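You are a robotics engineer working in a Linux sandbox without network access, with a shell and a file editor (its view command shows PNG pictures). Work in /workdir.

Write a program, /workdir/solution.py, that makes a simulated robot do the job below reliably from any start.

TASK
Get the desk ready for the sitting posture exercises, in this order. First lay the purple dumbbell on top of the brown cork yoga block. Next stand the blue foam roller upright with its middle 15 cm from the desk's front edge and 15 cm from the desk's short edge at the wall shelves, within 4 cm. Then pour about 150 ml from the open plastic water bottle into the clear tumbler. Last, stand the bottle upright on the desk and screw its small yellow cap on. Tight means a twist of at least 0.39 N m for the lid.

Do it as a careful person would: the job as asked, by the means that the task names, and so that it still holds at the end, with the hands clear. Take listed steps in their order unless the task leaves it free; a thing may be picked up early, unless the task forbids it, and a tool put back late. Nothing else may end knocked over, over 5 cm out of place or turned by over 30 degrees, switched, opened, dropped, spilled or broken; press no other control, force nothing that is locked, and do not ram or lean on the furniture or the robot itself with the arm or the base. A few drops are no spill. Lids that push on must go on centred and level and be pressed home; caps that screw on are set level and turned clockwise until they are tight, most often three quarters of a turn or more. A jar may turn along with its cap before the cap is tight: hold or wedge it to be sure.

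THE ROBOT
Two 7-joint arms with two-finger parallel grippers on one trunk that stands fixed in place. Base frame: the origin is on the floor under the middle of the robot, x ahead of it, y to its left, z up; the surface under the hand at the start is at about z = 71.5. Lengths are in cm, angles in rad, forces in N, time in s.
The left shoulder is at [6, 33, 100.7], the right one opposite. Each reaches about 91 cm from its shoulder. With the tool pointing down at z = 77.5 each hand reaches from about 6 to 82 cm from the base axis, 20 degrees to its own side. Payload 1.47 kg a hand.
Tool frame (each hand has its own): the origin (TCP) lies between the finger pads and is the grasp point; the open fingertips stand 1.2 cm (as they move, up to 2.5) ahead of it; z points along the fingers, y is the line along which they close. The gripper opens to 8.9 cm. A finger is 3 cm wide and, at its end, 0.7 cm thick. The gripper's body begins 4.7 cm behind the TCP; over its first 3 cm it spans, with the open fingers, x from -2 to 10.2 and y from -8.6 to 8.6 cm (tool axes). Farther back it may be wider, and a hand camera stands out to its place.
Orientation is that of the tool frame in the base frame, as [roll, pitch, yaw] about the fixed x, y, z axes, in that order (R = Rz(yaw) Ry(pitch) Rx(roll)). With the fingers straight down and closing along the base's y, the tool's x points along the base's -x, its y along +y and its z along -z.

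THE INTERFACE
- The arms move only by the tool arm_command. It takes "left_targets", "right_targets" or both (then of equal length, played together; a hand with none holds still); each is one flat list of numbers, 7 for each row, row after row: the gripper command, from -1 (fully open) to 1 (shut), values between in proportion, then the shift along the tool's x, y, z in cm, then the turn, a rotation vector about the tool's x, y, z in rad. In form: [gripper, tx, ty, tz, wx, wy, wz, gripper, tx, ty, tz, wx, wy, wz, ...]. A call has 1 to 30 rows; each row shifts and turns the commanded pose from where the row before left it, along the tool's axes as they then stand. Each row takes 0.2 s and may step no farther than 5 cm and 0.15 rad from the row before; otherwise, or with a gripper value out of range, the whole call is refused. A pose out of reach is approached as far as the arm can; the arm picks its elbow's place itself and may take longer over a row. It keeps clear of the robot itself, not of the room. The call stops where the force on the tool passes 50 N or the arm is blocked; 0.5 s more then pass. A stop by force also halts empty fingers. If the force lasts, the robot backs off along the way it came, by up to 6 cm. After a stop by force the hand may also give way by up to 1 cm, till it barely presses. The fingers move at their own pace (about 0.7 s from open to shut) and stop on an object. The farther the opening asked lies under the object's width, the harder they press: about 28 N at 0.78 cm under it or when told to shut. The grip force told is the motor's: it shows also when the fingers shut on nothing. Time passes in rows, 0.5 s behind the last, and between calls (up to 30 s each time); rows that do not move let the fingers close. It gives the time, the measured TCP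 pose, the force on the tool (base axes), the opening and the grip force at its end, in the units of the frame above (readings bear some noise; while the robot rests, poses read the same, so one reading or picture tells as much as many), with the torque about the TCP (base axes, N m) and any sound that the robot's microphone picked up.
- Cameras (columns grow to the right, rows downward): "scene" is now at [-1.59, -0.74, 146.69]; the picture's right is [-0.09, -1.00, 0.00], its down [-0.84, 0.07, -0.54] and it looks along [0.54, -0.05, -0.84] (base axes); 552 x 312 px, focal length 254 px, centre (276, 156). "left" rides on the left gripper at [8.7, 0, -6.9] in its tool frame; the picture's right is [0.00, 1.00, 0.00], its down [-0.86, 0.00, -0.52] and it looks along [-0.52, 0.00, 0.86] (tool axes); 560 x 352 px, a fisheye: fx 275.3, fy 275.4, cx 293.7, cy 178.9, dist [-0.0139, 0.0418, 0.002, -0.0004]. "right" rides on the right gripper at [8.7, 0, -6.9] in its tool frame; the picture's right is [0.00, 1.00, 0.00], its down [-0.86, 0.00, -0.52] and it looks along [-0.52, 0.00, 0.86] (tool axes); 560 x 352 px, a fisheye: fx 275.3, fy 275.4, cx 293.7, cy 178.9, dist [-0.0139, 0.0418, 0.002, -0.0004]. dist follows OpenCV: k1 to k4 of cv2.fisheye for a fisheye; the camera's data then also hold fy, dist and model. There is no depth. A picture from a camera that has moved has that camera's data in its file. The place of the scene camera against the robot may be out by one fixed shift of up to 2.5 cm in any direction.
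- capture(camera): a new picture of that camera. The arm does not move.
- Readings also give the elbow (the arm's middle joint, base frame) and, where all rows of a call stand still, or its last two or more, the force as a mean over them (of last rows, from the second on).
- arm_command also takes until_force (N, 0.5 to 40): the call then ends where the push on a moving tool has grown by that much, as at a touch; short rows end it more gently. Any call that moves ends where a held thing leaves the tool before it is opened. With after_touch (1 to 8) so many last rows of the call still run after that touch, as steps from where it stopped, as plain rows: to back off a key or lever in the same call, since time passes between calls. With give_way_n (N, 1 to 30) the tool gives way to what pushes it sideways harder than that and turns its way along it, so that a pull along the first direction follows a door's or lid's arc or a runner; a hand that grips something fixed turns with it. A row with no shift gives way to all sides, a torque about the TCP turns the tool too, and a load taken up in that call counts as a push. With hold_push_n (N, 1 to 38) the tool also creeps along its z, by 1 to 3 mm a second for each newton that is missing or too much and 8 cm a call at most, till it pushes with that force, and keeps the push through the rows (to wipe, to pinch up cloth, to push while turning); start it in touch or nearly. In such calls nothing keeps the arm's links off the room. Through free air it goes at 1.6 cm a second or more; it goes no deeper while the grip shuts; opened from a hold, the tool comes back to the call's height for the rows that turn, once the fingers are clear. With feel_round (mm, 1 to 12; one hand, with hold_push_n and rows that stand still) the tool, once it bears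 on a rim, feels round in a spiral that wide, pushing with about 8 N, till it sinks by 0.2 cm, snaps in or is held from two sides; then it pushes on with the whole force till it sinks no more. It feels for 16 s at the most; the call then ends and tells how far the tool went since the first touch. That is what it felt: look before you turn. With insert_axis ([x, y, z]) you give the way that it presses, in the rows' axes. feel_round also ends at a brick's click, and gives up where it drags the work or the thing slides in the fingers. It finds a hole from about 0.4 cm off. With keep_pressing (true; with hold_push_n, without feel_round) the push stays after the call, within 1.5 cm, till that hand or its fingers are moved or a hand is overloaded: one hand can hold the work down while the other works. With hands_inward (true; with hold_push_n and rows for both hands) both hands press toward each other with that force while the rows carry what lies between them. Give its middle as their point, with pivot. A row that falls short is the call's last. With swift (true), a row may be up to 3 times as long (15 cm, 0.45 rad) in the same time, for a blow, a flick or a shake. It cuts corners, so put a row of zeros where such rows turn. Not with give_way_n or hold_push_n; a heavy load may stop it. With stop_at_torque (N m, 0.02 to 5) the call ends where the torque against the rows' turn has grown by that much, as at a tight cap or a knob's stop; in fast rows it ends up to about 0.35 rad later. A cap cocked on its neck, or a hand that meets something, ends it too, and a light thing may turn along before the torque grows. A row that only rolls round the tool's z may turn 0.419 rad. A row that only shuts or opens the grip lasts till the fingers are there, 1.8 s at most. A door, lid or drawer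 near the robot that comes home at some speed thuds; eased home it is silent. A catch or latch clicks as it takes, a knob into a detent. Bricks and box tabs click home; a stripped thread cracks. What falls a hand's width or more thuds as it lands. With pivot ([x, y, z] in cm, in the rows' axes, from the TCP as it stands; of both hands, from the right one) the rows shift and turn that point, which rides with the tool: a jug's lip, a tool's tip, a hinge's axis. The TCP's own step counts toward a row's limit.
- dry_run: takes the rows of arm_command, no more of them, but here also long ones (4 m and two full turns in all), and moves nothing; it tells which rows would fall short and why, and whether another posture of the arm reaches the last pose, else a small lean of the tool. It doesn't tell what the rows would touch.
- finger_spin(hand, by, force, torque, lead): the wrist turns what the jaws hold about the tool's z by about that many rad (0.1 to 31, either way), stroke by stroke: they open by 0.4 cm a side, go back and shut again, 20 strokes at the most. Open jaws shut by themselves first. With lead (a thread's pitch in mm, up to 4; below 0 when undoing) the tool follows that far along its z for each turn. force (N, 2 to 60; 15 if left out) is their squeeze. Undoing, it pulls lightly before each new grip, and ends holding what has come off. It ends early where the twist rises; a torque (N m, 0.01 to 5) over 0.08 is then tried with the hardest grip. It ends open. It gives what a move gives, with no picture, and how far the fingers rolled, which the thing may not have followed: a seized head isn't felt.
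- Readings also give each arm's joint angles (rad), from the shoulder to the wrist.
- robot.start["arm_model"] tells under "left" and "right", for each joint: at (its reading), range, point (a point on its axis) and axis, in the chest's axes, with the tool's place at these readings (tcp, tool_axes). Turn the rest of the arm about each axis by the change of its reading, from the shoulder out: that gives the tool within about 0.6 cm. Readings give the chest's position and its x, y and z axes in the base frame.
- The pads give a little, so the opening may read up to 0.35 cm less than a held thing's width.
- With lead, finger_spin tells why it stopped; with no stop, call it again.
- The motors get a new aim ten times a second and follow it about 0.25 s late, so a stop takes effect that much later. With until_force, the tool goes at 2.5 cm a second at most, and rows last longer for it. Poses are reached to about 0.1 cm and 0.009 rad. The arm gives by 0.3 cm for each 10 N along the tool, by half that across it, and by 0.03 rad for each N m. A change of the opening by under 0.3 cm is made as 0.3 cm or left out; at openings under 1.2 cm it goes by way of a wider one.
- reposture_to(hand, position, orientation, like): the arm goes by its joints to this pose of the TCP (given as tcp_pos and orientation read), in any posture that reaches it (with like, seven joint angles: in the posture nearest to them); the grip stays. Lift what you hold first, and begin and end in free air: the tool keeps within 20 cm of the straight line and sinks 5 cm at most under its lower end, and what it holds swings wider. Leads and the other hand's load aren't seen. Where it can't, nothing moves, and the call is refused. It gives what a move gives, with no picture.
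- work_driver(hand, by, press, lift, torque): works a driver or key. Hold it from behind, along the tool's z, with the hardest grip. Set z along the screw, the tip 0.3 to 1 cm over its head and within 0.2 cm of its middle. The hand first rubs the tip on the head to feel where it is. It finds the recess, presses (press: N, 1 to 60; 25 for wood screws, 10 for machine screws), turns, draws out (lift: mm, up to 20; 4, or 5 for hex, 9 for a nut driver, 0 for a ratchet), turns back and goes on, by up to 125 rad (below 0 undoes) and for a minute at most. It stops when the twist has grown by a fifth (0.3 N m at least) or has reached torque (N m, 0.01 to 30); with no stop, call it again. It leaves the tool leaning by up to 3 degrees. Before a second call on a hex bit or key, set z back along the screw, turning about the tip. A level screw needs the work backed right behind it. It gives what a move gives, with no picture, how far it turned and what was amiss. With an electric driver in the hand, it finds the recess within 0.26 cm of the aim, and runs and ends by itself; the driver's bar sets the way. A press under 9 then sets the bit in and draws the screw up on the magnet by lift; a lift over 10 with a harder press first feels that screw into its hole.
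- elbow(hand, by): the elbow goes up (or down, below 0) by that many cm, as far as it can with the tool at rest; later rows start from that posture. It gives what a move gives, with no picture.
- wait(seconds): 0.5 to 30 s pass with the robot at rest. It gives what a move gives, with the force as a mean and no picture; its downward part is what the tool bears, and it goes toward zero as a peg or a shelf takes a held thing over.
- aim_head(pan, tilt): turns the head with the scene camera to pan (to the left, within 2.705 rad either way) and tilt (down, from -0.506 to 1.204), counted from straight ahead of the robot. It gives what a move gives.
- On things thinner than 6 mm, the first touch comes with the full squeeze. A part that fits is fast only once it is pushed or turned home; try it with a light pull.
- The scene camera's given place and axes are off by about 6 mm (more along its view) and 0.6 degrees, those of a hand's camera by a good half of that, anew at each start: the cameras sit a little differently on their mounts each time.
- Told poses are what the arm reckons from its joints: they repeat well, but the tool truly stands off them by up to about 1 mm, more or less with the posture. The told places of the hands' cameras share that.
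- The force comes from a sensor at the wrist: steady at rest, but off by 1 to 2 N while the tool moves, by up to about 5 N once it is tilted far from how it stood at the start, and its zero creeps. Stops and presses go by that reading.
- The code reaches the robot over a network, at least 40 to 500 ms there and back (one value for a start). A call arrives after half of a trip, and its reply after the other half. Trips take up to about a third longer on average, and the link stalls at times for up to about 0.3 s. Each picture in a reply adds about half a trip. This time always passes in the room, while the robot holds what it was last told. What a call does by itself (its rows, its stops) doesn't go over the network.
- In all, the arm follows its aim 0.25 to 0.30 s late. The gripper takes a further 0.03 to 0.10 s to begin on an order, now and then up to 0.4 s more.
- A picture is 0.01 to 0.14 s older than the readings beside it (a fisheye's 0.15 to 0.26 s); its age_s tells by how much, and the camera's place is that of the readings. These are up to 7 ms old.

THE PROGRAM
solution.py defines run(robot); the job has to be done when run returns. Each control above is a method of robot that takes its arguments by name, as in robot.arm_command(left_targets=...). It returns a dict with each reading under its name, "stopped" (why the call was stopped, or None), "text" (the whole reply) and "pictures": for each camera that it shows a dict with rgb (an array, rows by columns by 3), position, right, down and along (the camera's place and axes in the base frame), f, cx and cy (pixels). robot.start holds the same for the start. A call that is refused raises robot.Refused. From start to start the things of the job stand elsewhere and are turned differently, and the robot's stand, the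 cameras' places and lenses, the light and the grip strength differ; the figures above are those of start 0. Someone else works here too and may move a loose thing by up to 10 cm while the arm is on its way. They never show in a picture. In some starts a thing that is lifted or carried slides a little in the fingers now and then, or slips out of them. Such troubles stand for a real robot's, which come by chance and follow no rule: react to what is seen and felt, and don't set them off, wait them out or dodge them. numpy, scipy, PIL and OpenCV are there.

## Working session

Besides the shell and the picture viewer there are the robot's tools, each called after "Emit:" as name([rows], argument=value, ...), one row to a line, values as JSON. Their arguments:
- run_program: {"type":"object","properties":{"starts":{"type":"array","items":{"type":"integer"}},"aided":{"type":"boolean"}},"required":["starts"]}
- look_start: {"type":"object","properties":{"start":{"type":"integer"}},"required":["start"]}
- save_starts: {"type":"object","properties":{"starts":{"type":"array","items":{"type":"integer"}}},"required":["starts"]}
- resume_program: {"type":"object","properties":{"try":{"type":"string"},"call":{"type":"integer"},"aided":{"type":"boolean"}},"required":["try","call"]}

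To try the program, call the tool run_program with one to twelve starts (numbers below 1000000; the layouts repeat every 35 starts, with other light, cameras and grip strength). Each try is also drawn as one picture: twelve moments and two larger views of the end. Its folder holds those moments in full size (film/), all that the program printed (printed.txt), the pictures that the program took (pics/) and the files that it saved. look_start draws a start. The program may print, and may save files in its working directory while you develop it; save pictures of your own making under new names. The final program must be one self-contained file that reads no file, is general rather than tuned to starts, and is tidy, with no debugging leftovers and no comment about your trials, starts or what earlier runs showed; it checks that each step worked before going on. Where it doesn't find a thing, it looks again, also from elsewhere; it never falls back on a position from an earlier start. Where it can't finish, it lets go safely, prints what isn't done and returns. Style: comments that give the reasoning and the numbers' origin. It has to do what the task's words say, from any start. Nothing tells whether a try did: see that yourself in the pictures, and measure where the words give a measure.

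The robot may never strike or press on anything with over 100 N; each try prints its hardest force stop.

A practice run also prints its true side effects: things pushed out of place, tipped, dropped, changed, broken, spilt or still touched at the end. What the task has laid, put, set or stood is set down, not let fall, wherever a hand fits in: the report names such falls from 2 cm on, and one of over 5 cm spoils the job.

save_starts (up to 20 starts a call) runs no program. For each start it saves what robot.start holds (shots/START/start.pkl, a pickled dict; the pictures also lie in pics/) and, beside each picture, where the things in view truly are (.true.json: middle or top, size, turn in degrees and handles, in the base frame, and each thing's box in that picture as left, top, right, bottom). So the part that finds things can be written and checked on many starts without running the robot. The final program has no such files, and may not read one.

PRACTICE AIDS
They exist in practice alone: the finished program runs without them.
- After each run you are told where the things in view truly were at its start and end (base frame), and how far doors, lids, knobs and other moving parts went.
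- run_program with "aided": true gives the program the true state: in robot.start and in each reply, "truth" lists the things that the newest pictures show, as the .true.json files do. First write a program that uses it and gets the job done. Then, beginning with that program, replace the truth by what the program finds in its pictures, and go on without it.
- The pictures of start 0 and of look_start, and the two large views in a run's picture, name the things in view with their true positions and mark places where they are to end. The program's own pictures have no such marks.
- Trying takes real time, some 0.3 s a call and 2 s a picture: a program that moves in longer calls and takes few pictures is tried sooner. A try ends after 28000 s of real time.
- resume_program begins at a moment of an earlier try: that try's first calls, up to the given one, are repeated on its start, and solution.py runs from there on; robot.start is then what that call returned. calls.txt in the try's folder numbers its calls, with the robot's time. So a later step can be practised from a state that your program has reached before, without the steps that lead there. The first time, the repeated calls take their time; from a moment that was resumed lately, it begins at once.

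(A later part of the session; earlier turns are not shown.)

Emit:
run_program(starts=[2000,2001,2002,2004,2005,2006,2007,2008,2010,2011,2012,2013], aided=false)

```text
start 2000: the program ran to its end; ended at 359 s after 220 calls; force stops 0; side effects: none; picture: runs/035_start2000/film.png
truly, at the start (base frame, cm): dumbbell middle [42.0, 3.0, 74.1], turned 0.0 degrees; yoga block middle [81.4, 29.4, 75.2], turned 175.0 degrees; foam roller middle [37.5, 18.5, 86.5], turned 57.0 degrees; desk top [71.5, -30.0, 71.5], turned -90.0 degrees; water bottle middle [42.8, -17.7, 82.1], turned -3.0 degrees; tumbler middle [46.9, -44.0, 76.1], turned 80.0 degrees; start key middle [60.7, -19.5, 75.1], slid to -0.0 (shut 0.0, open 0.2); hourglass middle [73.5, -25.5, 77.7], turned -90.0 degrees; lid middle [34.0, -5.0, 72.1], turned -90.0 degrees; timer dial middle [62.5, -11.5, 75.9], turned to 0.0 degrees (shut 0.0, open 270.0); stretch timer middle [62.0, -15.0, 73.3], turned -90.0 degrees; face cloth middle [71.1, -47.1, 71.8], its own corners [[55.6, -31.3, 71.8], [55.3, -61.5, 71.8], [85.7, -62.3, 71.8], [85.9, -32.1, 71.8]], 100% lying open; massage ball middle [66.0, 12.0, 75.2], turned -90.0 degrees; massage ball middle [66.0, 4.0, 75.2], turned -90.0 degrees
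truly, at the end (base frame, cm): dumbbell middle [82.1, 28.8, 81.6], turned -7.0 degrees; yoga block middle [81.4, 29.4, 75.2], turned 175.0 degrees; foam roller middle [43.3, 29.9, 86.5], turned 55.0 degrees; desk top [71.5, -30.0, 71.5], turned -90.0 degrees; water bottle middle [45.1, -20.0, 82.1], turned 63.0 degrees; tumbler middle [46.9, -44.0, 76.1], turned 80.0 degrees; lid middle [45.1, -20.0, 92.5], turned -33.0 degrees; timer dial middle [62.5, -11.5, 75.9], turned to 0.0 degrees (shut 0.0, open 270.0); massage ball middle [66.0, 4.0, 75.2], turned -90.0 degrees; massage ball middle [66.0, 12.0, 75.2], turned -90.0 degrees; stretch timer middle [62.0, -15.0, 73.3], turned -90.0 degrees; start key middle [60.7, -19.5, 75.1], slid to -0.0 (shut 0.0, open 0.2); ball tray middle [66.0, 8.0, 73.0], turned -90.0 degrees; hourglass middle [73.5, -25.5, 77.7], turned -90.0 degrees; resistance tube grip middle [74.8, 14.6, 72.8], turned -90.0 degrees; resistance tube middle [83.8, 0.7, 72.1]
truly, parts that move: start key slides from 0 (shut) to 2 (open) mm: -0 at the start, -0 to -0 on the way, -0 at the end; timer dial turns from 0 (shut) to 270 (open) degrees: 0 at the start, 0 to 0 on the way, 0 at the end; left pedal turns from 0 (shut) to 360 (open) degrees: -0 at the start, -0 to -0 on the way, -0 at the end
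The job is done, with about 147 ml in the tumbler.

start 2001: the program ran to its end; ended at 331 s after 214 calls; force stops 0; side effects: none; picture: runs/035_start2001/film.png
truly, at the start (base frame, cm): dumbbell middle [37.0, -2.0, 74.1], turned 0.0 degrees; yoga block middle [72.3, 29.7, 75.2], turned 120.0 degrees; foam roller middle [40.6, 16.1, 86.5], turned -88.0 degrees; desk top [66.5, -35.0, 71.5], turned -90.0 degrees; water bottle middle [36.2, -13.0, 82.1], turned -148.0 degrees; tumbler middle [40.0, -30.4, 76.1], turned 127.0 degrees; lid middle [29.0, -10.0, 72.1], turned -90.0 degrees; start key middle [55.7, -24.5, 75.1], slid to -0.0 (shut 0.0, open 0.2); timer dial middle [57.4, -16.6, 75.9], turned to 0.0 degrees (shut 0.0, open 270.0); massage ball middle [61.0, 7.0, 75.2], turned -90.0 degrees; stretch timer middle [57.0, -20.0, 73.3], turned -90.0 degrees; massage ball middle [61.0, -1.0, 75.2], turned -90.0 degrees
truly, at the end (base frame, cm): dumbbell middle [72.1, 29.0, 81.6], turned 121.0 degrees; yoga block middle [72.3, 29.7, 75.2], turned 120.0 degrees; foam roller middle [38.5, 25.0, 86.5], turned -94.0 degrees; desk top [66.5, -35.0, 71.5], turned -90.0 degrees; water bottle middle [45.8, -15.9, 82.1], turned -65.0 degrees; tumbler middle [40.0, -30.4, 76.1], turned 127.0 degrees; lid middle [45.8, -15.9, 92.5], turned 2.0 degrees; timer dial middle [57.4, -16.6, 75.9], turned to 0.0 degrees (shut 0.0, open 270.0); start key middle [55.7, -24.5, 75.1], slid to -0.0 (shut 0.0, open 0.2); stretch timer middle [57.0, -20.0, 73.3], turned -90.0 degrees; massage ball middle [61.0, -1.0, 75.2], turned -90.0 degrees; massage ball middle [61.0, 7.0, 75.2], turned -90.0 degrees; ball tray middle [61.0, 3.0, 73.0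], turned -90.0 degrees; hourglass middle [68.5, -30.5, 77.7], turned -90.0 degrees; resistance tube grip middle [69.8, 9.6, 72.8], turned -90.0 degrees; resistance tube middle [78.8, -4.3, 72.1]
truly, parts that move: start key slides from 0 (shut) to 2 (open) mm: -0 at the start, -0 to -0 on the way, -0 at the end; timer dial turns from 0 (shut) to 270 (open) degrees: 0 at the start, 0 to 0 on the way, 0 at the end
The job is done, with about 145 ml in the tumbler.

start 2002: the program ran to its end; ended at 347 s after 212 calls; force stops 0; side effects: none; picture: runs/035_start2002/film.png
truly, at the start (base frame, cm): dumbbell middle [42.0, 3.0, 74.1], turned 0.0 degrees; yoga block middle [74.3, 33.2, 75.2], turned 168.0 degrees; foam roller middle [49.2, 15.0, 86.5], turned 172.0 degrees; desk top [71.5, -30.0, 71.5], turned -90.0 degrees; water bottle middle [42.7, -12.0, 82.1], turned -85.0 degrees; tumbler middle [45.9, -25.4, 76.1], turned 154.0 degrees; lid middle [34.0, -5.0, 72.1], turned -90.0 degrees; start key middle [60.7, -19.5, 75.1], slid to -0.0 (shut 0.0, open 0.2); timer dial middle [62.4, -11.6, 75.9], turned to 0.0 degrees (shut 0.0, open 270.0)
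truly, at the end (base frame, cm): dumbbell middle [74.3, 33.2, 81.6], turned -18.0 degrees; yoga block middle [74.3, 33.2, 75.2], turned 168.0 degrees; foam roller middle [43.7, 30.3, 86.5], turned 171.0 degrees; desk top [71.5, -30.0, 71.5], turned -90.0 degrees; water bottle middle [49.0, -12.9, 82.1], turned -38.0 degrees; tumbler middle [45.9, -25.4, 76.1], turned 154.0 degrees; lid middle [49.0, -12.9, 92.5], turned 5.0 degrees; timer dial middle [62.4, -11.6, 75.9], turned to 0.0 degrees (shut 0.0, open 270.0); start key middle [60.7, -19.5, 75.1], slid to -0.0 (shut 0.0, open 0.2); stretch timer middle [62.0, -15.0, 73.3], turned -90.0 degrees; massage ball middle [66.0, 4.0, 75.2], turned -90.0 degrees; massage ball middle [66.0, 12.0, 75.2], turned -90.0 degrees; ball tray middle [66.0, 8.0, 73.0], turned -90.0 degrees; hourglass middle [73.5, -25.5, 77.7], turned -90.0 degrees; resistance tube grip middle [74.8, 14.6, 72.8], turned -90.0 degrees
truly, parts that move: start key slides from 0 (shut) to 2 (open) mm: -0 at the start, -0 to -0 on the way, -0 at the end; timer dial turns from 0 (shut) to 270 (open) degrees: 0 at the start, 0 to 0 on the way, 0 at the end
The job is done, with about 145 ml in the tumbler.

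start 2004: the program ran to its end; ended at 376 s after 247 calls; force stops 0; side effects: none; picture: runs/035_start2004/film.png
truly, at the start (base frame, cm): dumbbell middle [50.6, -2.4, 74.1], turned 1.0 degrees; yoga block middle [78.8, 32.1, 75.2], turned 179.0 degrees; foam roller middle [43.7, 20.3, 86.5], turned -80.0 degrees; desk top [71.5, -30.0, 71.5], turned -90.0 degrees; water bottle middle [46.6, -14.0, 82.1], turned -97.0 degrees; tumbler middle [33.9, -43.1, 76.1], turned 129.0 degrees; start key middle [60.7, -19.5, 75.1], slid to -0.0 (shut 0.0, open 0.2); lid middle [34.0, -5.0, 72.1], turned -90.0 degrees
truly, at the end (base frame, cm): dumbbell middle [79.1, 32.6, 81.6], turned -178.0 degrees; yoga block middle [78.8, 32.1, 75.2], turned 179.0 degrees; foam roller middle [44.1, 30.6, 86.5], turned -76.0 degrees; desk top [71.5, -30.0, 71.5], turned -90.0 degrees; water bottle middle [50.9, -13.5, 82.1], turned -114.0 degrees; tumbler middle [33.9, -43.1, 76.1], turned 129.0 degrees; lid middle [50.9, -13.5, 92.5], turned -35.0 degrees; timer dial middle [62.5, -11.5, 75.9], turned to 0.0 degrees (shut 0.0, open 270.0); massage ball middle [66.0, 4.0, 75.2], turned -90.0 degrees; stretch timer middle [62.0, -15.0, 73.3], turned -90.0 degrees; start key middle [60.7, -19.5, 75.1], slid to -0.0 (shut 0.0, open 0.2); massage ball middle [66.0, 12.0, 75.2], turned -90.0 degrees; ball tray middle [66.0, 8.0, 73.0], turned -90.0 degrees; hourglass middle [73.5, -25.5, 77.7], turned -90.0 degrees; resistance tube middle [83.8, 0.7, 72.1]; resistance tube grip middle [74.8, 14.6, 72.8], turned -90.0 degrees
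truly, parts that move: start key slides from 0 (shut) to 2 (open) mm: -0 at the start, -0 to -0 on the way, -0 at the end; timer dial turns from 0 (shut) to 270 (open) degrees: 0 at the start, 0 to 0 on the way, 0 at the end; left pedal turns from 0 (shut) to 360 (open) degrees: -0 at the start, -0 to -0 on the way, -0 at the end
screw_cap_on: no way for the arms past each other; trying again
The job is done, with about 143 ml in the tumbler.

start 2005: the program ran to its end; ended at 325 s after 209 calls; force stops 0; side effects: none; picture: runs/035_start2005/film.png
truly, at the start (base frame, cm): dumbbell middle [33.4, 1.7, 74.1], turned 0.0 degrees; yoga block middle [76.4, 30.5, 75.2], turned 5.0 degrees; foam roller middle [42.7, 18.9, 86.5], turned 44.0 degrees; desk top [66.5, -30.0, 71.5], turned -90.0 degrees; water bottle middle [41.6, -7.0, 82.1], turned 179.0 degrees; tumbler middle [35.5, -18.0, 76.1], turned 179.0 degrees; timer dial middle [57.5, -11.5, 75.9], turned to 0.0 degrees (shut 0.0, open 270.0); start key middle [55.7, -19.5, 75.1], slid to -0.0 (shut 0.0, open 0.2); stretch timer middle [57.0, -15.0, 73.3], turned -90.0 degrees; lid middle [29.0, -5.0, 72.1], turned -90.0 degrees; hourglass middle [68.5, -25.5, 77.7], turned -90.0 degrees; massage ball middle [61.0, 4.0, 75.2], turned -90.0 degrees; massage ball middle [61.0, 12.0, 75.2], turned -90.0 degrees
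truly, at the end (base frame, cm): dumbbell middle [77.1, 30.2, 81.6], turned 5.0 degrees; yoga block middle [76.4, 30.5, 75.2], turned 5.0 degrees; foam roller middle [38.9, 30.5, 86.5], turned 40.0 degrees; desk top [66.5, -30.0, 71.5], turned -90.0 degrees; water bottle middle [45.2, -11.5, 82.1], turned -127.0 degrees; tumbler middle [35.5, -18.0, 76.1], turned 180.0 degrees; lid middle [45.2, -11.5, 92.5], turned -7.0 degrees; massage ball middle [61.0, 4.0, 75.2], turned -90.0 degrees; timer dial middle [57.5, -11.5, 75.9], turned to 0.0 degrees (shut 0.0, open 270.0); massage ball middle [61.0, 12.0, 75.2], turned -90.0 degrees; ball tray middle [61.0, 8.0, 73.0], turned -90.0 degrees; stretch timer middle [57.0, -15.0, 73.3], turned -90.0 degrees; start key middle [55.7, -19.5, 75.1], slid to -0.0 (shut 0.0, open 0.2); resistance tube grip middle [69.8, 14.6, 72.8], turned -90.0 degrees; hourglass middle [68.5, -25.5, 77.7], turned -90.0 degrees; resistance tube middle [78.8, 0.7, 72.1]
truly, parts that move: timer dial turns from 0 (shut) to 270 (open) degrees: 0 at the start, 0 to 0 on the way, 0 at the end; start key slides from 0 (shut) to 2 (open) mm: -0 at the start, -0 to -0 on the way, -0 at the end
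The job is done, with about 147 ml in the tumbler.

start 2006: the program ran to its end; ended at 356 s after 230 calls; force stops 0; side effects: none; picture: runs/035_start2006/film.png
truly, at the start (base frame, cm): dumbbell middle [38.4, -2.0, 74.1], turned -167.0 degrees; yoga block middle [65.6, 29.3, 75.2], turned -2.0 degrees; foam roller middle [30.8, 13.4, 86.5], turned 32.0 degrees; desk top [66.5, -35.0, 71.5], turned -90.0 degrees; water bottle middle [35.2, -14.8, 82.1], turned -89.0 degrees; tumbler middle [31.0, -40.5, 76.1], turned 99.0 degrees; lid middle [29.0, -10.0, 72.1], turned -90.0 degrees; timer dial middle [57.5, -16.5, 75.9], turned to 0.0 degrees (shut 0.0, open 270.0); start key middle [55.7, -24.5, 75.1], slid to -0.0 (shut 0.0, open 0.2); massage ball middle [61.0, 7.0, 75.2], turned -90.0 degrees
truly, at the end (base frame, cm): dumbbell middle [66.5, 29.4, 81.6], turned -2.0 degrees; yoga block middle [65.6, 29.3, 75.2], turned -2.0 degrees; foam roller middle [39.0, 25.3, 86.5], turned 36.0 degrees; desk top [66.5, -35.0, 71.5], turned -90.0 degrees; water bottle middle [44.5, -17.1, 82.1], turned 40.0 degrees; tumbler middle [31.0, -40.5, 76.1], turned 99.0 degrees; lid middle [44.5, -17.1, 92.5], turned -6.0 degrees; timer dial middle [57.5, -16.5, 75.9], turned to 0.0 degrees (shut 0.0, open 270.0); start key middle [55.7, -24.5, 75.1], slid to -0.0 (shut 0.0, open 0.2); stretch timer middle [57.0, -20.0, 73.3], turned -90.0 degrees; massage ball middle [61.0, -1.0, 75.2], turned -90.0 degrees; massage ball middle [61.0, 7.0, 75.2], turned -90.0 degrees; ball tray middle [61.0, 3.0, 73.0], turned -90.0 degrees; hourglass middle [68.5, -30.5, 77.7], turned -90.0 degrees; resistance tube grip middle [69.8, 9.6, 72.8],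 turned -90.0 degrees
truly, parts that move: timer dial turns from 0 (shut) to 270 (open) degrees: 0 at the start, 0 to 0 on the way, 0 at the end; start key slides from 0 (shut) to 2 (open) mm: -0 at the start, -0 to -0 on the way, -0 at the end
screw_cap_on: no way for the arms past each other; trying again
The job is done, with about 148 ml in the tumbler.

start 2007: the program ran to its end; ended at 324 s after 222 calls; force stops 0; side effects: none; picture: runs/035_start2007/film.png
truly, at the start (base frame, cm): dumbbell middle [32.0, 3.0, 74.1], turned 0.0 degrees; yoga block middle [57.6, 35.6, 75.2], turned 58.0 degrees; foam roller middle [25.9, 17.5, 86.5], turned -65.0 degrees; desk top [61.5, -30.0, 71.5], turned -90.0 degrees; water bottle middle [31.6, -10.8, 82.1], turned 40.0 degrees; tumbler middle [35.5, -29.0, 76.1], turned 83.0 degrees; hourglass middle [63.5, -25.5, 77.7], turned -90.0 degrees; massage ball middle [56.0, 12.0, 75.2], turned -90.0 degrees; start key middle [50.7, -19.5, 75.1], slid to -0.0 (shut 0.0, open 0.2); massage ball middle [56.0, 4.0, 75.2], turned -90.0 degrees; timer dial middle [52.4, -11.6, 75.9], turned to 0.0 degrees (shut 0.0, open 270.0); ball tray middle [56.0, 8.0, 73.0], turned -90.0 degrees; stretch timer middle [52.0, -15.0, 73.3], turned -90.0 degrees; face cloth middle [61.1, -47.1, 71.8], its own corners [[45.6, -31.3, 71.8], [45.3, -61.5, 71.8], [75.7, -62.3, 71.8], [75.9, -32.1, 71.8]], 100% lying open; resistance tube grip middle [64.8, 14.6, 72.8], turned -90.0 degrees; spray bottle trigger middle [95.0, -30.3, 94.0], turned to -0.0 degrees (shut 0.0, open 20.0)
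truly, at the end (base frame, cm): dumbbell middle [57.0, 34.5, 81.6], turned 59.0 degrees; yoga block middle [57.6, 35.6, 75.2], turned 58.0 degrees; foam roller middle [34.1, 29.8, 86.5], turned -64.0 degrees; desk top [61.5, -30.0, 71.5], turned -90.0 degrees; water bottle middle [38.7, -15.5, 82.1], turned 86.0 degrees; tumbler middle [35.5, -29.0, 76.1], turned 83.0 degrees; lid middle [38.7, -15.5, 92.5], turned -7.0 degrees; timer dial middle [52.4, -11.6, 75.9], turned to 0.0 degrees (shut 0.0, open 270.0); start key middle [50.7, -19.5, 75.1], slid to -0.0 (shut 0.0, open 0.2); stretch timer middle [52.0, -15.0, 73.3], turned -90.0 degrees; hourglass middle [63.5, -25.5, 77.7], turned -90.0 degrees; massage ball middle [56.0, 4.0, 75.2], turned -90.0 degrees; ball tray middle [56.0, 8.0, 73.0], turned -90.0 degrees; massage ball middle [56.0, 12.0, 75.2], turned -90.0 degrees
truly, parts that move: start key slides from 0 (shut) to 2 (open) mm: -0 at the start, -0 to -0 on the way, -0 at the end; timer dial turns from 0 (shut) to 270 (open) degrees: 0 at the start, 0 to 0 on the way, 0 at the end; spray bottle trigger turns from 0 (shut) to 20 (open) degrees: -0 at the start, -0 to -0 on the way, -0 at the end; left pedal turns from 0 (shut) to 360 (open) degrees: -0 at the start, -0 to -0 on the way, -0 at the end
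The job is done, with about 156 ml in the tumbler.

start 2008: the program ran to its end; ended at 720 s after 363 calls; force stops 0; side effects: none; picture: runs/035_start2008/film.png
truly, at the start (base frame, cm): dumbbell middle [37.0, 3.0, 74.1], turned 0.0 degrees; yoga block middle [66.5, 39.3, 75.2], turned -9.0 degrees; foam roller middle [43.9, 17.3, 86.5], turned 109.0 degrees; desk top [66.5, -30.0, 71.5], turned -90.0 degrees; water bottle middle [34.7, -16.5, 82.1], turned 106.0 degrees; tumbler middle [29.3, -27.7, 76.1], turned 71.0 degrees; start key middle [55.7, -19.5, 75.1], slid to -0.0 (shut 0.0, open 0.2); timer dial middle [57.4, -11.6, 75.9], turned to 0.0 degrees (shut 0.0, open 270.0); stretch timer middle [57.0, -15.0, 73.3], turned -90.0 degrees; lid middle [29.0, -5.0, 72.1], turned -90.0 degrees; hourglass middle [68.5, -25.5, 77.7], turned -90.0 degrees; massage ball middle [61.0, 12.0, 75.2], turned -90.0 degrees; massage ball middle [61.0, 4.0, 75.2], turned -90.0 degrees; ball tray middle [61.0, 8.0, 73.0], turned -90.0 degrees
truly, at the end (base frame, cm): dumbbell middle [65.3, 39.2, 81.6], turned -7.0 degrees; yoga block middle [66.5, 39.3, 75.2], turned -9.0 degrees; foam roller middle [38.0, 29.9, 86.5], turned 114.0 degrees; desk top [66.5, -30.0, 71.5], turned -90.0 degrees; water bottle middle [42.8, -16.6, 82.1], turned 153.0 degrees; tumbler middle [29.3, -27.7, 76.1], turned 71.0 degrees; lid middle [42.8, -16.6, 92.5], turned 6.0 degrees; timer dial middle [57.4, -11.6, 75.9], turned to 0.0 degrees (shut 0.0, open 270.0); start key middle [55.7, -19.5, 75.1], slid to -0.0 (shut 0.0, open 0.2); stretch timer middle [57.0, -15.0, 73.3], turned -90.0 degrees; massage ball middle [61.0, 4.0, 75.2], turned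 -90.0 degrees; hourglass middle [68.5, -25.5, 77.7], turned -90.0 degrees; massage ball middle [61.0, 12.0, 75.2], turned -90.0 degrees; ball tray middle [61.0, 8.0, 73.0], turned -90.0 degrees; resistance tube middle [78.8, 0.7, 72.1]; resistance tube grip middle [69.8, 14.6, 72.8], turned -90.0 degrees
truly, parts that move: start key slides from 0 (shut) to 2 (open) mm: -0 at the start, -0 to -0 on the way, -0 at the end; timer dial turns from 0 (shut) to 270 (open) degrees: 0 at the start, 0 to 0 on the way, 0 at the end
lay_dumbbell: stopped in row 6 (left hand): the held thing left the tool; the commanded pose is now the measured one; trying again
lay_dumbbell: stopped in row 7 (right hand): the held thing left the tool; the commanded pose is now the measured one; trying again
The job is done, with about 148 ml in the tumbler.

start 2010: the program ran to its end; ended at 392 s after 212 calls; force stops 0; side effects: none; picture: runs/035_start2010/film.png
truly, at the start (base frame, cm): dumbbell middle [40.0, -2.0, 74.1], turned 176.0 degrees; yoga block middle [70.2, 30.6, 75.2], turned 66.0 degrees; foam roller middle [38.6, 16.0, 86.5], turned -107.0 degrees; desk top [61.5, -35.0, 71.5], turned -90.0 degrees; water bottle middle [30.4, -23.8, 82.1], turned -141.0 degrees; tumbler middle [36.2, -48.7, 76.1], turned -5.0 degrees; start key middle [50.7, -24.5, 75.1], slid to -0.0 (shut 0.0, open 0.2); timer dial middle [52.4, -16.6, 75.9], turned to 0.0 degrees (shut 0.0, open 270.0); massage ball middle [56.0, 7.0, 75.2], turned -90.0 degrees; massage ball middle [56.0, -1.0, 75.2], turned -90.0 degrees; stretch timer middle [52.0, -20.0, 73.3], turned -90.0 degrees; hourglass middle [63.5, -30.5, 77.7], turned -90.0 degrees; ball tray middle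 [56.0, 3.0, 73.0], turned -90.0 degrees; lid middle [24.0, -10.0, 72.1], turned -90.0 degrees
truly, at the end (base frame, cm): dumbbell middle [69.6, 30.0, 81.6], turned -115.0 degrees; yoga block middle [70.2, 30.6, 75.2], turned 66.0 degrees; foam roller middle [34.1, 25.1, 86.5], turned -108.0 degrees; desk top [61.5, -35.0, 71.5], turned -90.0 degrees; water bottle middle [40.2, -21.1, 82.1], turned -84.0 degrees; tumbler middle [36.2, -48.7, 76.1], turned -5.0 degrees; lid middle [40.2, -21.1, 92.5], turned -3.0 degrees; timer dial middle [52.4, -16.6, 75.9], turned to 0.0 degrees (shut 0.0, open 270.0); start key middle [50.7, -24.5, 75.1], slid to -0.0 (shut 0.0, open 0.2); stretch timer middle [52.0, -20.0, 73.3], turned -90.0 degrees; massage ball middle [56.0, -1.0, 75.2], turned -90.0 degrees; massage ball middle [56.0, 7.0, 75.2], turned -90.0 degrees; ball tray middle [56.0, 3.0, 73.0], turned -90.0 degrees; hourglass middle [63.5, -30.5, 77.7], turned -90.0 degrees; resistance tube grip middle [64.8, 9.6, 72.8], turned -90.0 degrees
truly, parts that move: start key slides from 0 (shut) to 2 (open) mm: -0 at the start, -0 to -0 on the way, -0 at the end; timer dial turns from 0 (shut) to 270 (open) degrees: 0 at the start, 0 to 0 on the way, 0 at the end; left pedal turns from 0 (shut) to 360 (open) degrees: -0 at the start, -0 to -0 on the way, -0 at the end
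The job is done, with about 151 ml in the tumbler.

start 2011: the program ran to its end; ended at 377 s after 206 calls; force stops 0; side effects: none; picture: runs/035_start2011/film.png
truly, at the start (base frame, cm): dumbbell middle [54.0, 3.2, 74.1], turned 99.0 degrees; yoga block middle [82.4, 33.0, 75.2], turned 179.0 degrees; foam roller middle [38.3, 18.0, 86.5], turned 28.0 degrees; desk top [71.5, -35.0, 71.5], turned -90.0 degrees; water bottle middle [33.7, -24.5, 82.1], turned -98.0 degrees; tumbler middle [45.5, -30.4, 76.1], turned -169.0 degrees; start key middle [60.7, -24.5, 75.1], slid to -0.0 (shut 0.0, open 0.2); timer dial middle [62.5, -16.5, 75.9], turned to 0.0 degrees (shut 0.0, open 270.0); stretch timer middle [62.0, -20.0, 73.3], turned -90.0 degrees; hourglass middle [73.5, -30.5, 77.7], turned -90.0 degrees; lid middle [34.0, -10.0, 72.1], turned -90.0 degrees
truly, at the end (base frame, cm): yoga block middle [82.4, 33.0, 75.2], turned 179.0 degrees; foam roller middle [43.8, 25.7, 86.5], turned 26.0 degrees; desk top [71.5, -35.0, 71.5], turned -90.0 degrees; water bottle middle [49.1, -12.9, 82.1], turned -46.0 degrees; tumbler middle [45.5, -30.4, 76.1], turned -169.0 degrees; lid middle [49.1, -12.9, 92.5], turned -10.0 degrees; timer dial middle [62.5, -16.5, 75.9], turned to 0.0 degrees (shut 0.0, open 270.0); massage ball middle [66.0, -1.0, 75.2], turned -90.0 degrees; stretch timer middle [62.0, -20.0, 73.3], turned -90.0 degrees; start key middle [60.7, -24.5, 75.1], slid to -0.0 (shut 0.0, open 0.2); massage ball middle [66.0, 7.0, 75.2], turned -90.0 degrees; ball tray middle [66.0, 3.0, 73.0], turned -90.0 degrees; hourglass middle [73.5, -30.5, 77.7], turned -90.0 degrees; resistance tube grip middle [74.8,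 9.6, 72.8], turned -90.0 degrees; resistance tube middle [83.8, -4.3, 72.1]
truly, parts that move: start key slides from 0 (shut) to 2 (open) mm: -0 at the start, -0 to -0 on the way, -0 at the end; timer dial turns from 0 (shut) to 270 (open) degrees: 0 at the start, 0 to 0 on the way, 0 at the end
The job is done, with about 145 ml in the tumbler.

start 2012: the program ran to its end; ended at 489 s after 280 calls; force stops 0; side effects: none; picture: runs/035_start2012/film.png
truly, at the start (base frame, cm): dumbbell middle [40.2, -11.7, 74.1], turned 0.0 degrees; yoga block middle [64.7, 31.5, 75.2], turned -175.0 degrees; foam roller middle [42.7, 38.7, 86.5], turned -93.0 degrees; desk top [66.5, -30.0, 71.5], turned -90.0 degrees; water bottle middle [46.9, 14.3, 82.1], turned 68.0 degrees; tumbler middle [34.0, -28.1, 76.1], turned 117.0 degrees; massage ball middle [61.0, 12.0, 75.2], turned -90.0 degrees; lid middle [29.0, -5.0, 72.1], turned -90.0 degrees; timer dial middle [57.4, -11.6, 75.9], turned to 0.0 degrees (shut 0.0, open 270.0); start key middle [55.7, -19.5, 75.1], slid to -0.0 (shut 0.0, open 0.2); massage ball middle [61.0, 4.0, 75.2], turned -90.0 degrees; stretch timer middle [57.0, -15.0, 73.3], turned -90.0 degrees
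truly, at the end (base frame, cm): dumbbell middle [64.3, 31.5, 81.6], turned -176.0 degrees; yoga block middle [64.7, 31.5, 75.2], turned -175.0 degrees; foam roller middle [38.4, 29.9, 86.5], turned -87.0 degrees; desk top [66.5, -30.0, 71.5], turned -90.0 degrees; water bottle middle [44.2, -14.6, 82.1], turned 6.0 degrees; tumbler middle [34.0, -28.1, 76.1], turned 117.0 degrees; lid middle [44.2, -14.6, 92.5], turned 11.0 degrees; timer dial middle [57.4, -11.6, 75.9], turned to 0.0 degrees (shut 0.0, open 270.0); start key middle [55.7, -19.5, 75.1], slid to -0.0 (shut 0.0, open 0.2); stretch timer middle [57.0, -15.0, 73.3], turned -90.0 degrees; massage ball middle [61.0, 4.0, 75.2], turned -90.0 degrees; hourglass middle [68.5, -25.5, 77.7], turned -90.0 degrees; ball tray middle [61.0, 8.0, 73.0], turned -90.0 degrees; massage ball middle [61.0, 12.0, 75.2], turned -90.0 degrees
truly, parts that move: timer dial turns from 0 (shut) to 270 (open) degrees: 0 at the start, 0 to 0 on the way, 0 at the end; start key slides from 0 (shut) to 2 (open) mm: -0 at the start, -0 to -0 on the way, -0 at the end
lay_dumbbell: no way for the arms past each other; trying again
The job is done, with about 148 ml in the tumbler.

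start 2013: the program ran to its end; ended at 399 s after 210 calls; force stops 0; side effects: none; picture: runs/035_start2013/film.png
truly, at the start (base frame, cm): dumbbell middle [55.0, 1.0, 74.1], turned 93.0 degrees; yoga block middle [79.0, 28.6, 75.2], turned 28.0 degrees; foam roller middle [42.2, 12.7, 86.5], turned -9.0 degrees; desk top [71.5, -35.0, 71.5], turned -90.0 degrees; water bottle middle [41.4, -17.7, 82.1], turned 143.0 degrees; tumbler middle [42.3, -37.6, 76.1], turned 168.0 degrees; lid middle [34.0, -10.0, 72.1], turned -90.0 degrees; massage ball middle [66.0, 7.0, 75.2], turned -90.0 degrees
truly, at the end (base frame, cm): dumbbell middle [79.0, 27.4, 81.6], turned 26.0 degrees; yoga block middle [79.0, 28.6, 75.2], turned 28.0 degrees; foam roller middle [43.6, 24.8, 86.5], turned -12.0 degrees; desk top [71.5, -35.0, 71.5], turned -90.0 degrees; water bottle middle [50.4, -24.1, 82.1], turned 160.0 degrees; tumbler middle [42.3, -37.6, 76.1], turned 168.0 degrees; lid middle [50.4, -24.1, 92.5], turned -4.0 degrees; timer dial middle [62.4, -16.6, 75.9], turned to 0.0 degrees (shut 0.0, open 270.0); massage ball middle [66.0, -1.0, 75.2], turned -90.0 degrees; start key middle [60.7, -24.5, 75.1], slid to -0.0 (shut 0.0, open 0.2); stretch timer middle [62.0, -20.0, 73.3], turned -90.0 degrees; massage ball middle [66.0, 7.0, 75.2], turned -90.0 degrees; ball tray middle [66.0, 3.0, 73.0], turned -90.0 degrees; hourglass middle [73.5, -30.5, 77.7], turned -90.0 degrees; resistance tube grip middle [74.8, 9.6, 72.8], turned -90.0 degrees; resistance tube middle [83.8, -4.3, 72.1]
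truly, parts that move: timer dial turns from 0 (shut) to 270 (open) degrees: 0 at the start, 0 to 0 on the way, 0 at the end; start key slides from 0 (shut) to 2 (open) mm: -0 at the start, -0 to -0 on the way, -0 at the end; left pedal turns from 0 (shut) to 360 (open) degrees: -0 at the start, -0 to -0 on the way, -0 at the end
The job is done, with about 142 ml in the tumbler.
```

View /workdir/runs/035_start2011/film.png

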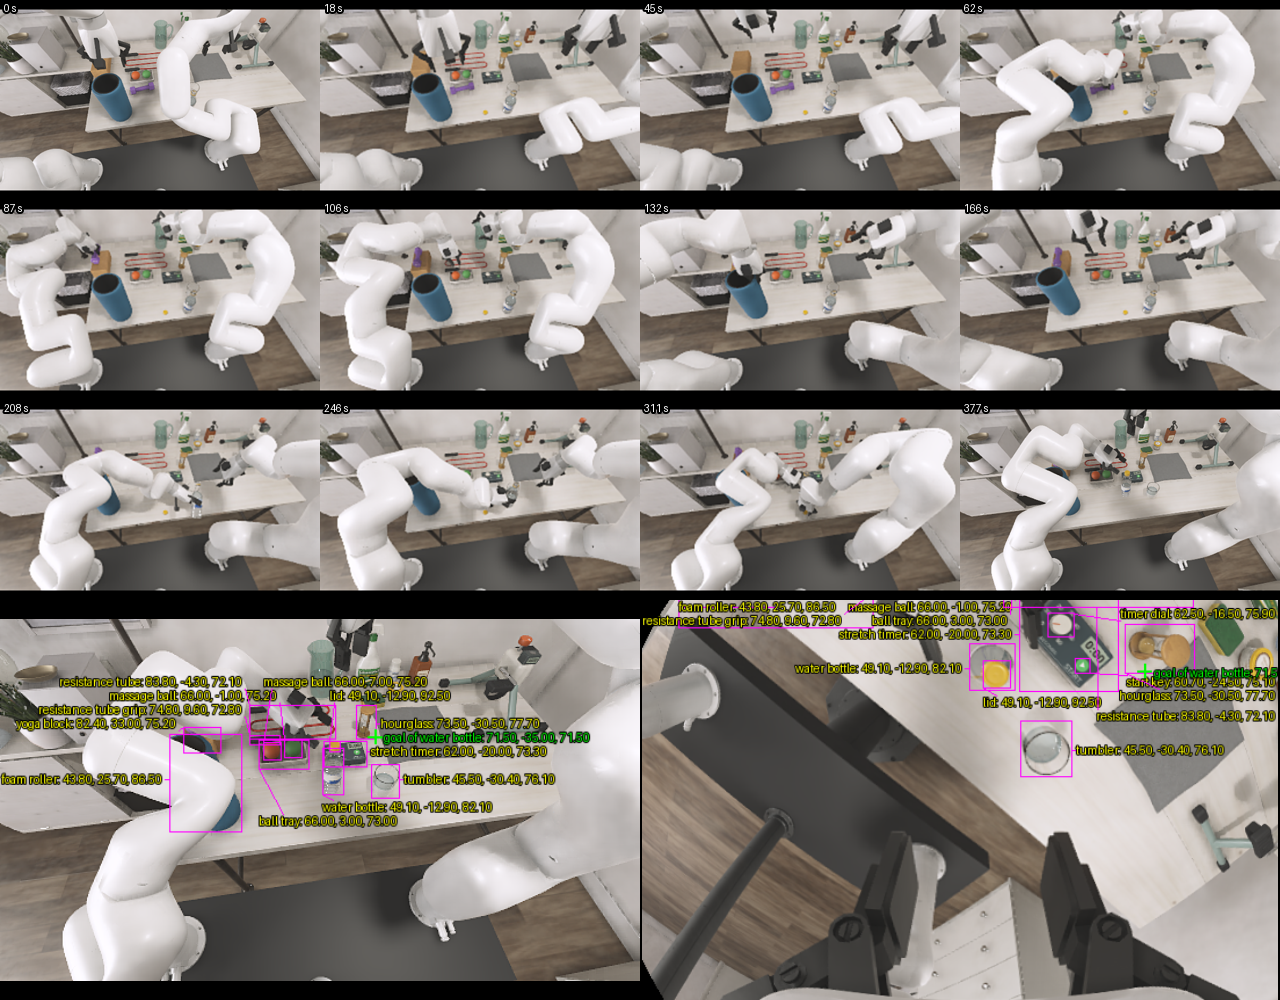

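View /workdir/runs/035_start2008/film.png

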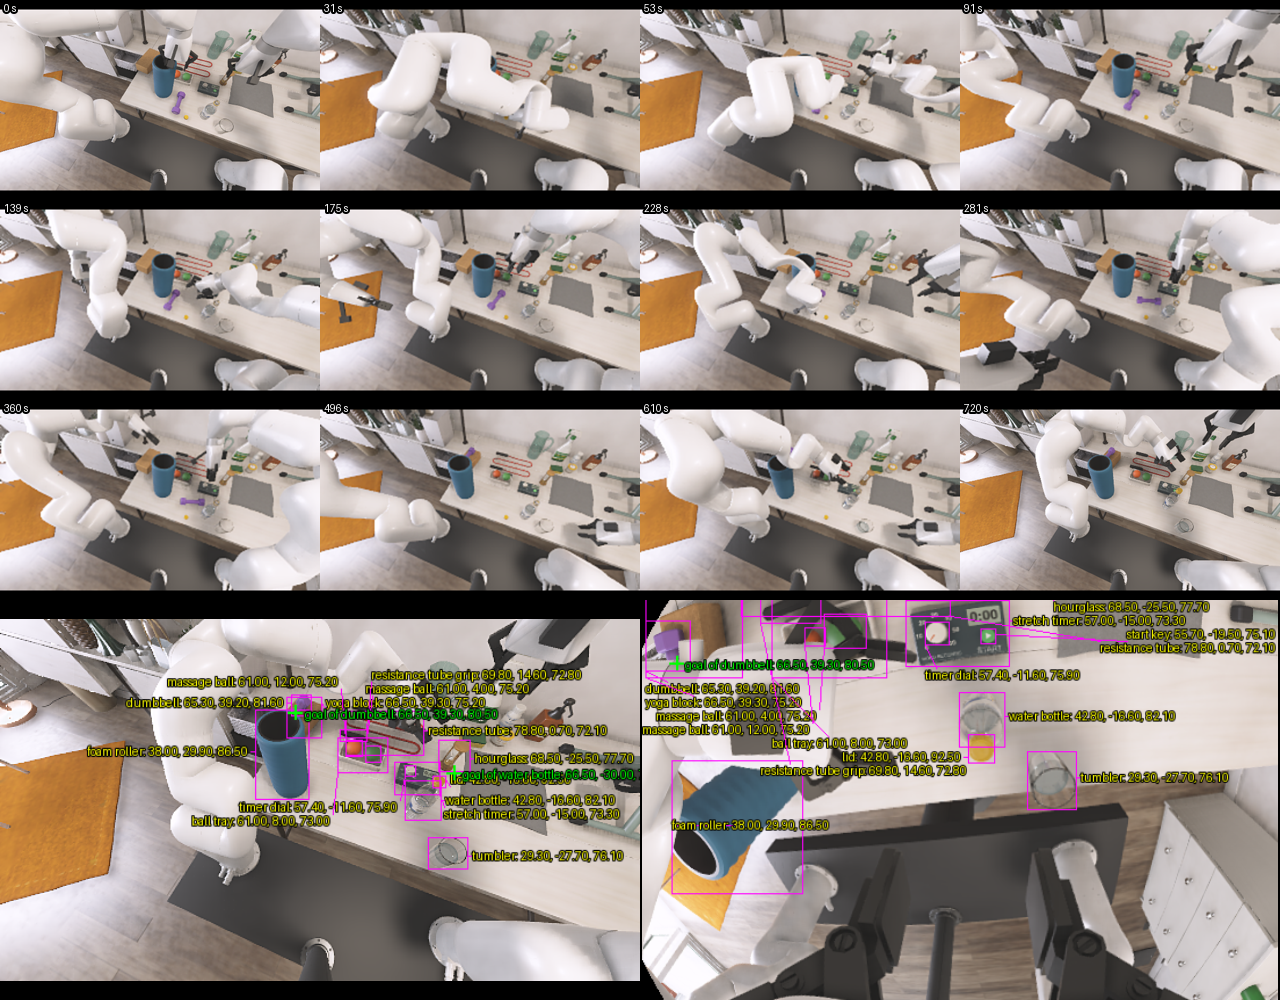

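```bash
cd /workdir; ls runs/035_start2008/film; ls runs/035_start2008/pics | head -5; ls runs/035_start2008/pics | wc -l; sed -n 1,3p runs/035_start2008/calls.txt | cut -c1-250; for r in runs/035*; do grep -h finger_spin $r/calls.txt | cut -c1-260; done
```

```text
00_0s.png
01_31s.png
02_53s.png
03_91s.png
04_139s.png
05_175s.png
06_228s.png
07_281s.png
08_360s.png
09_496s.png
10_610s.png
11_720s.png
000_left.json
000_left.png
000_right.json
000_right.png
000_scene.json
212
1 2.2 s arm_command
2 2.5 s capture
3 5.7 s arm_command
210 345.3 s finger_spin
205 319.6 s finger_spin
203 334.5 s finger_spin
238 364.9 s finger_spin
200 311.9 s finger_spin
221 343.5 s finger_spin
213 311.8 s finger_spin
354 705.1 s finger_spin
203 377.4 s finger_spin
197 363.9 s finger_spin
271 476.1 s finger_spin
201 383.8 s finger_spin
```

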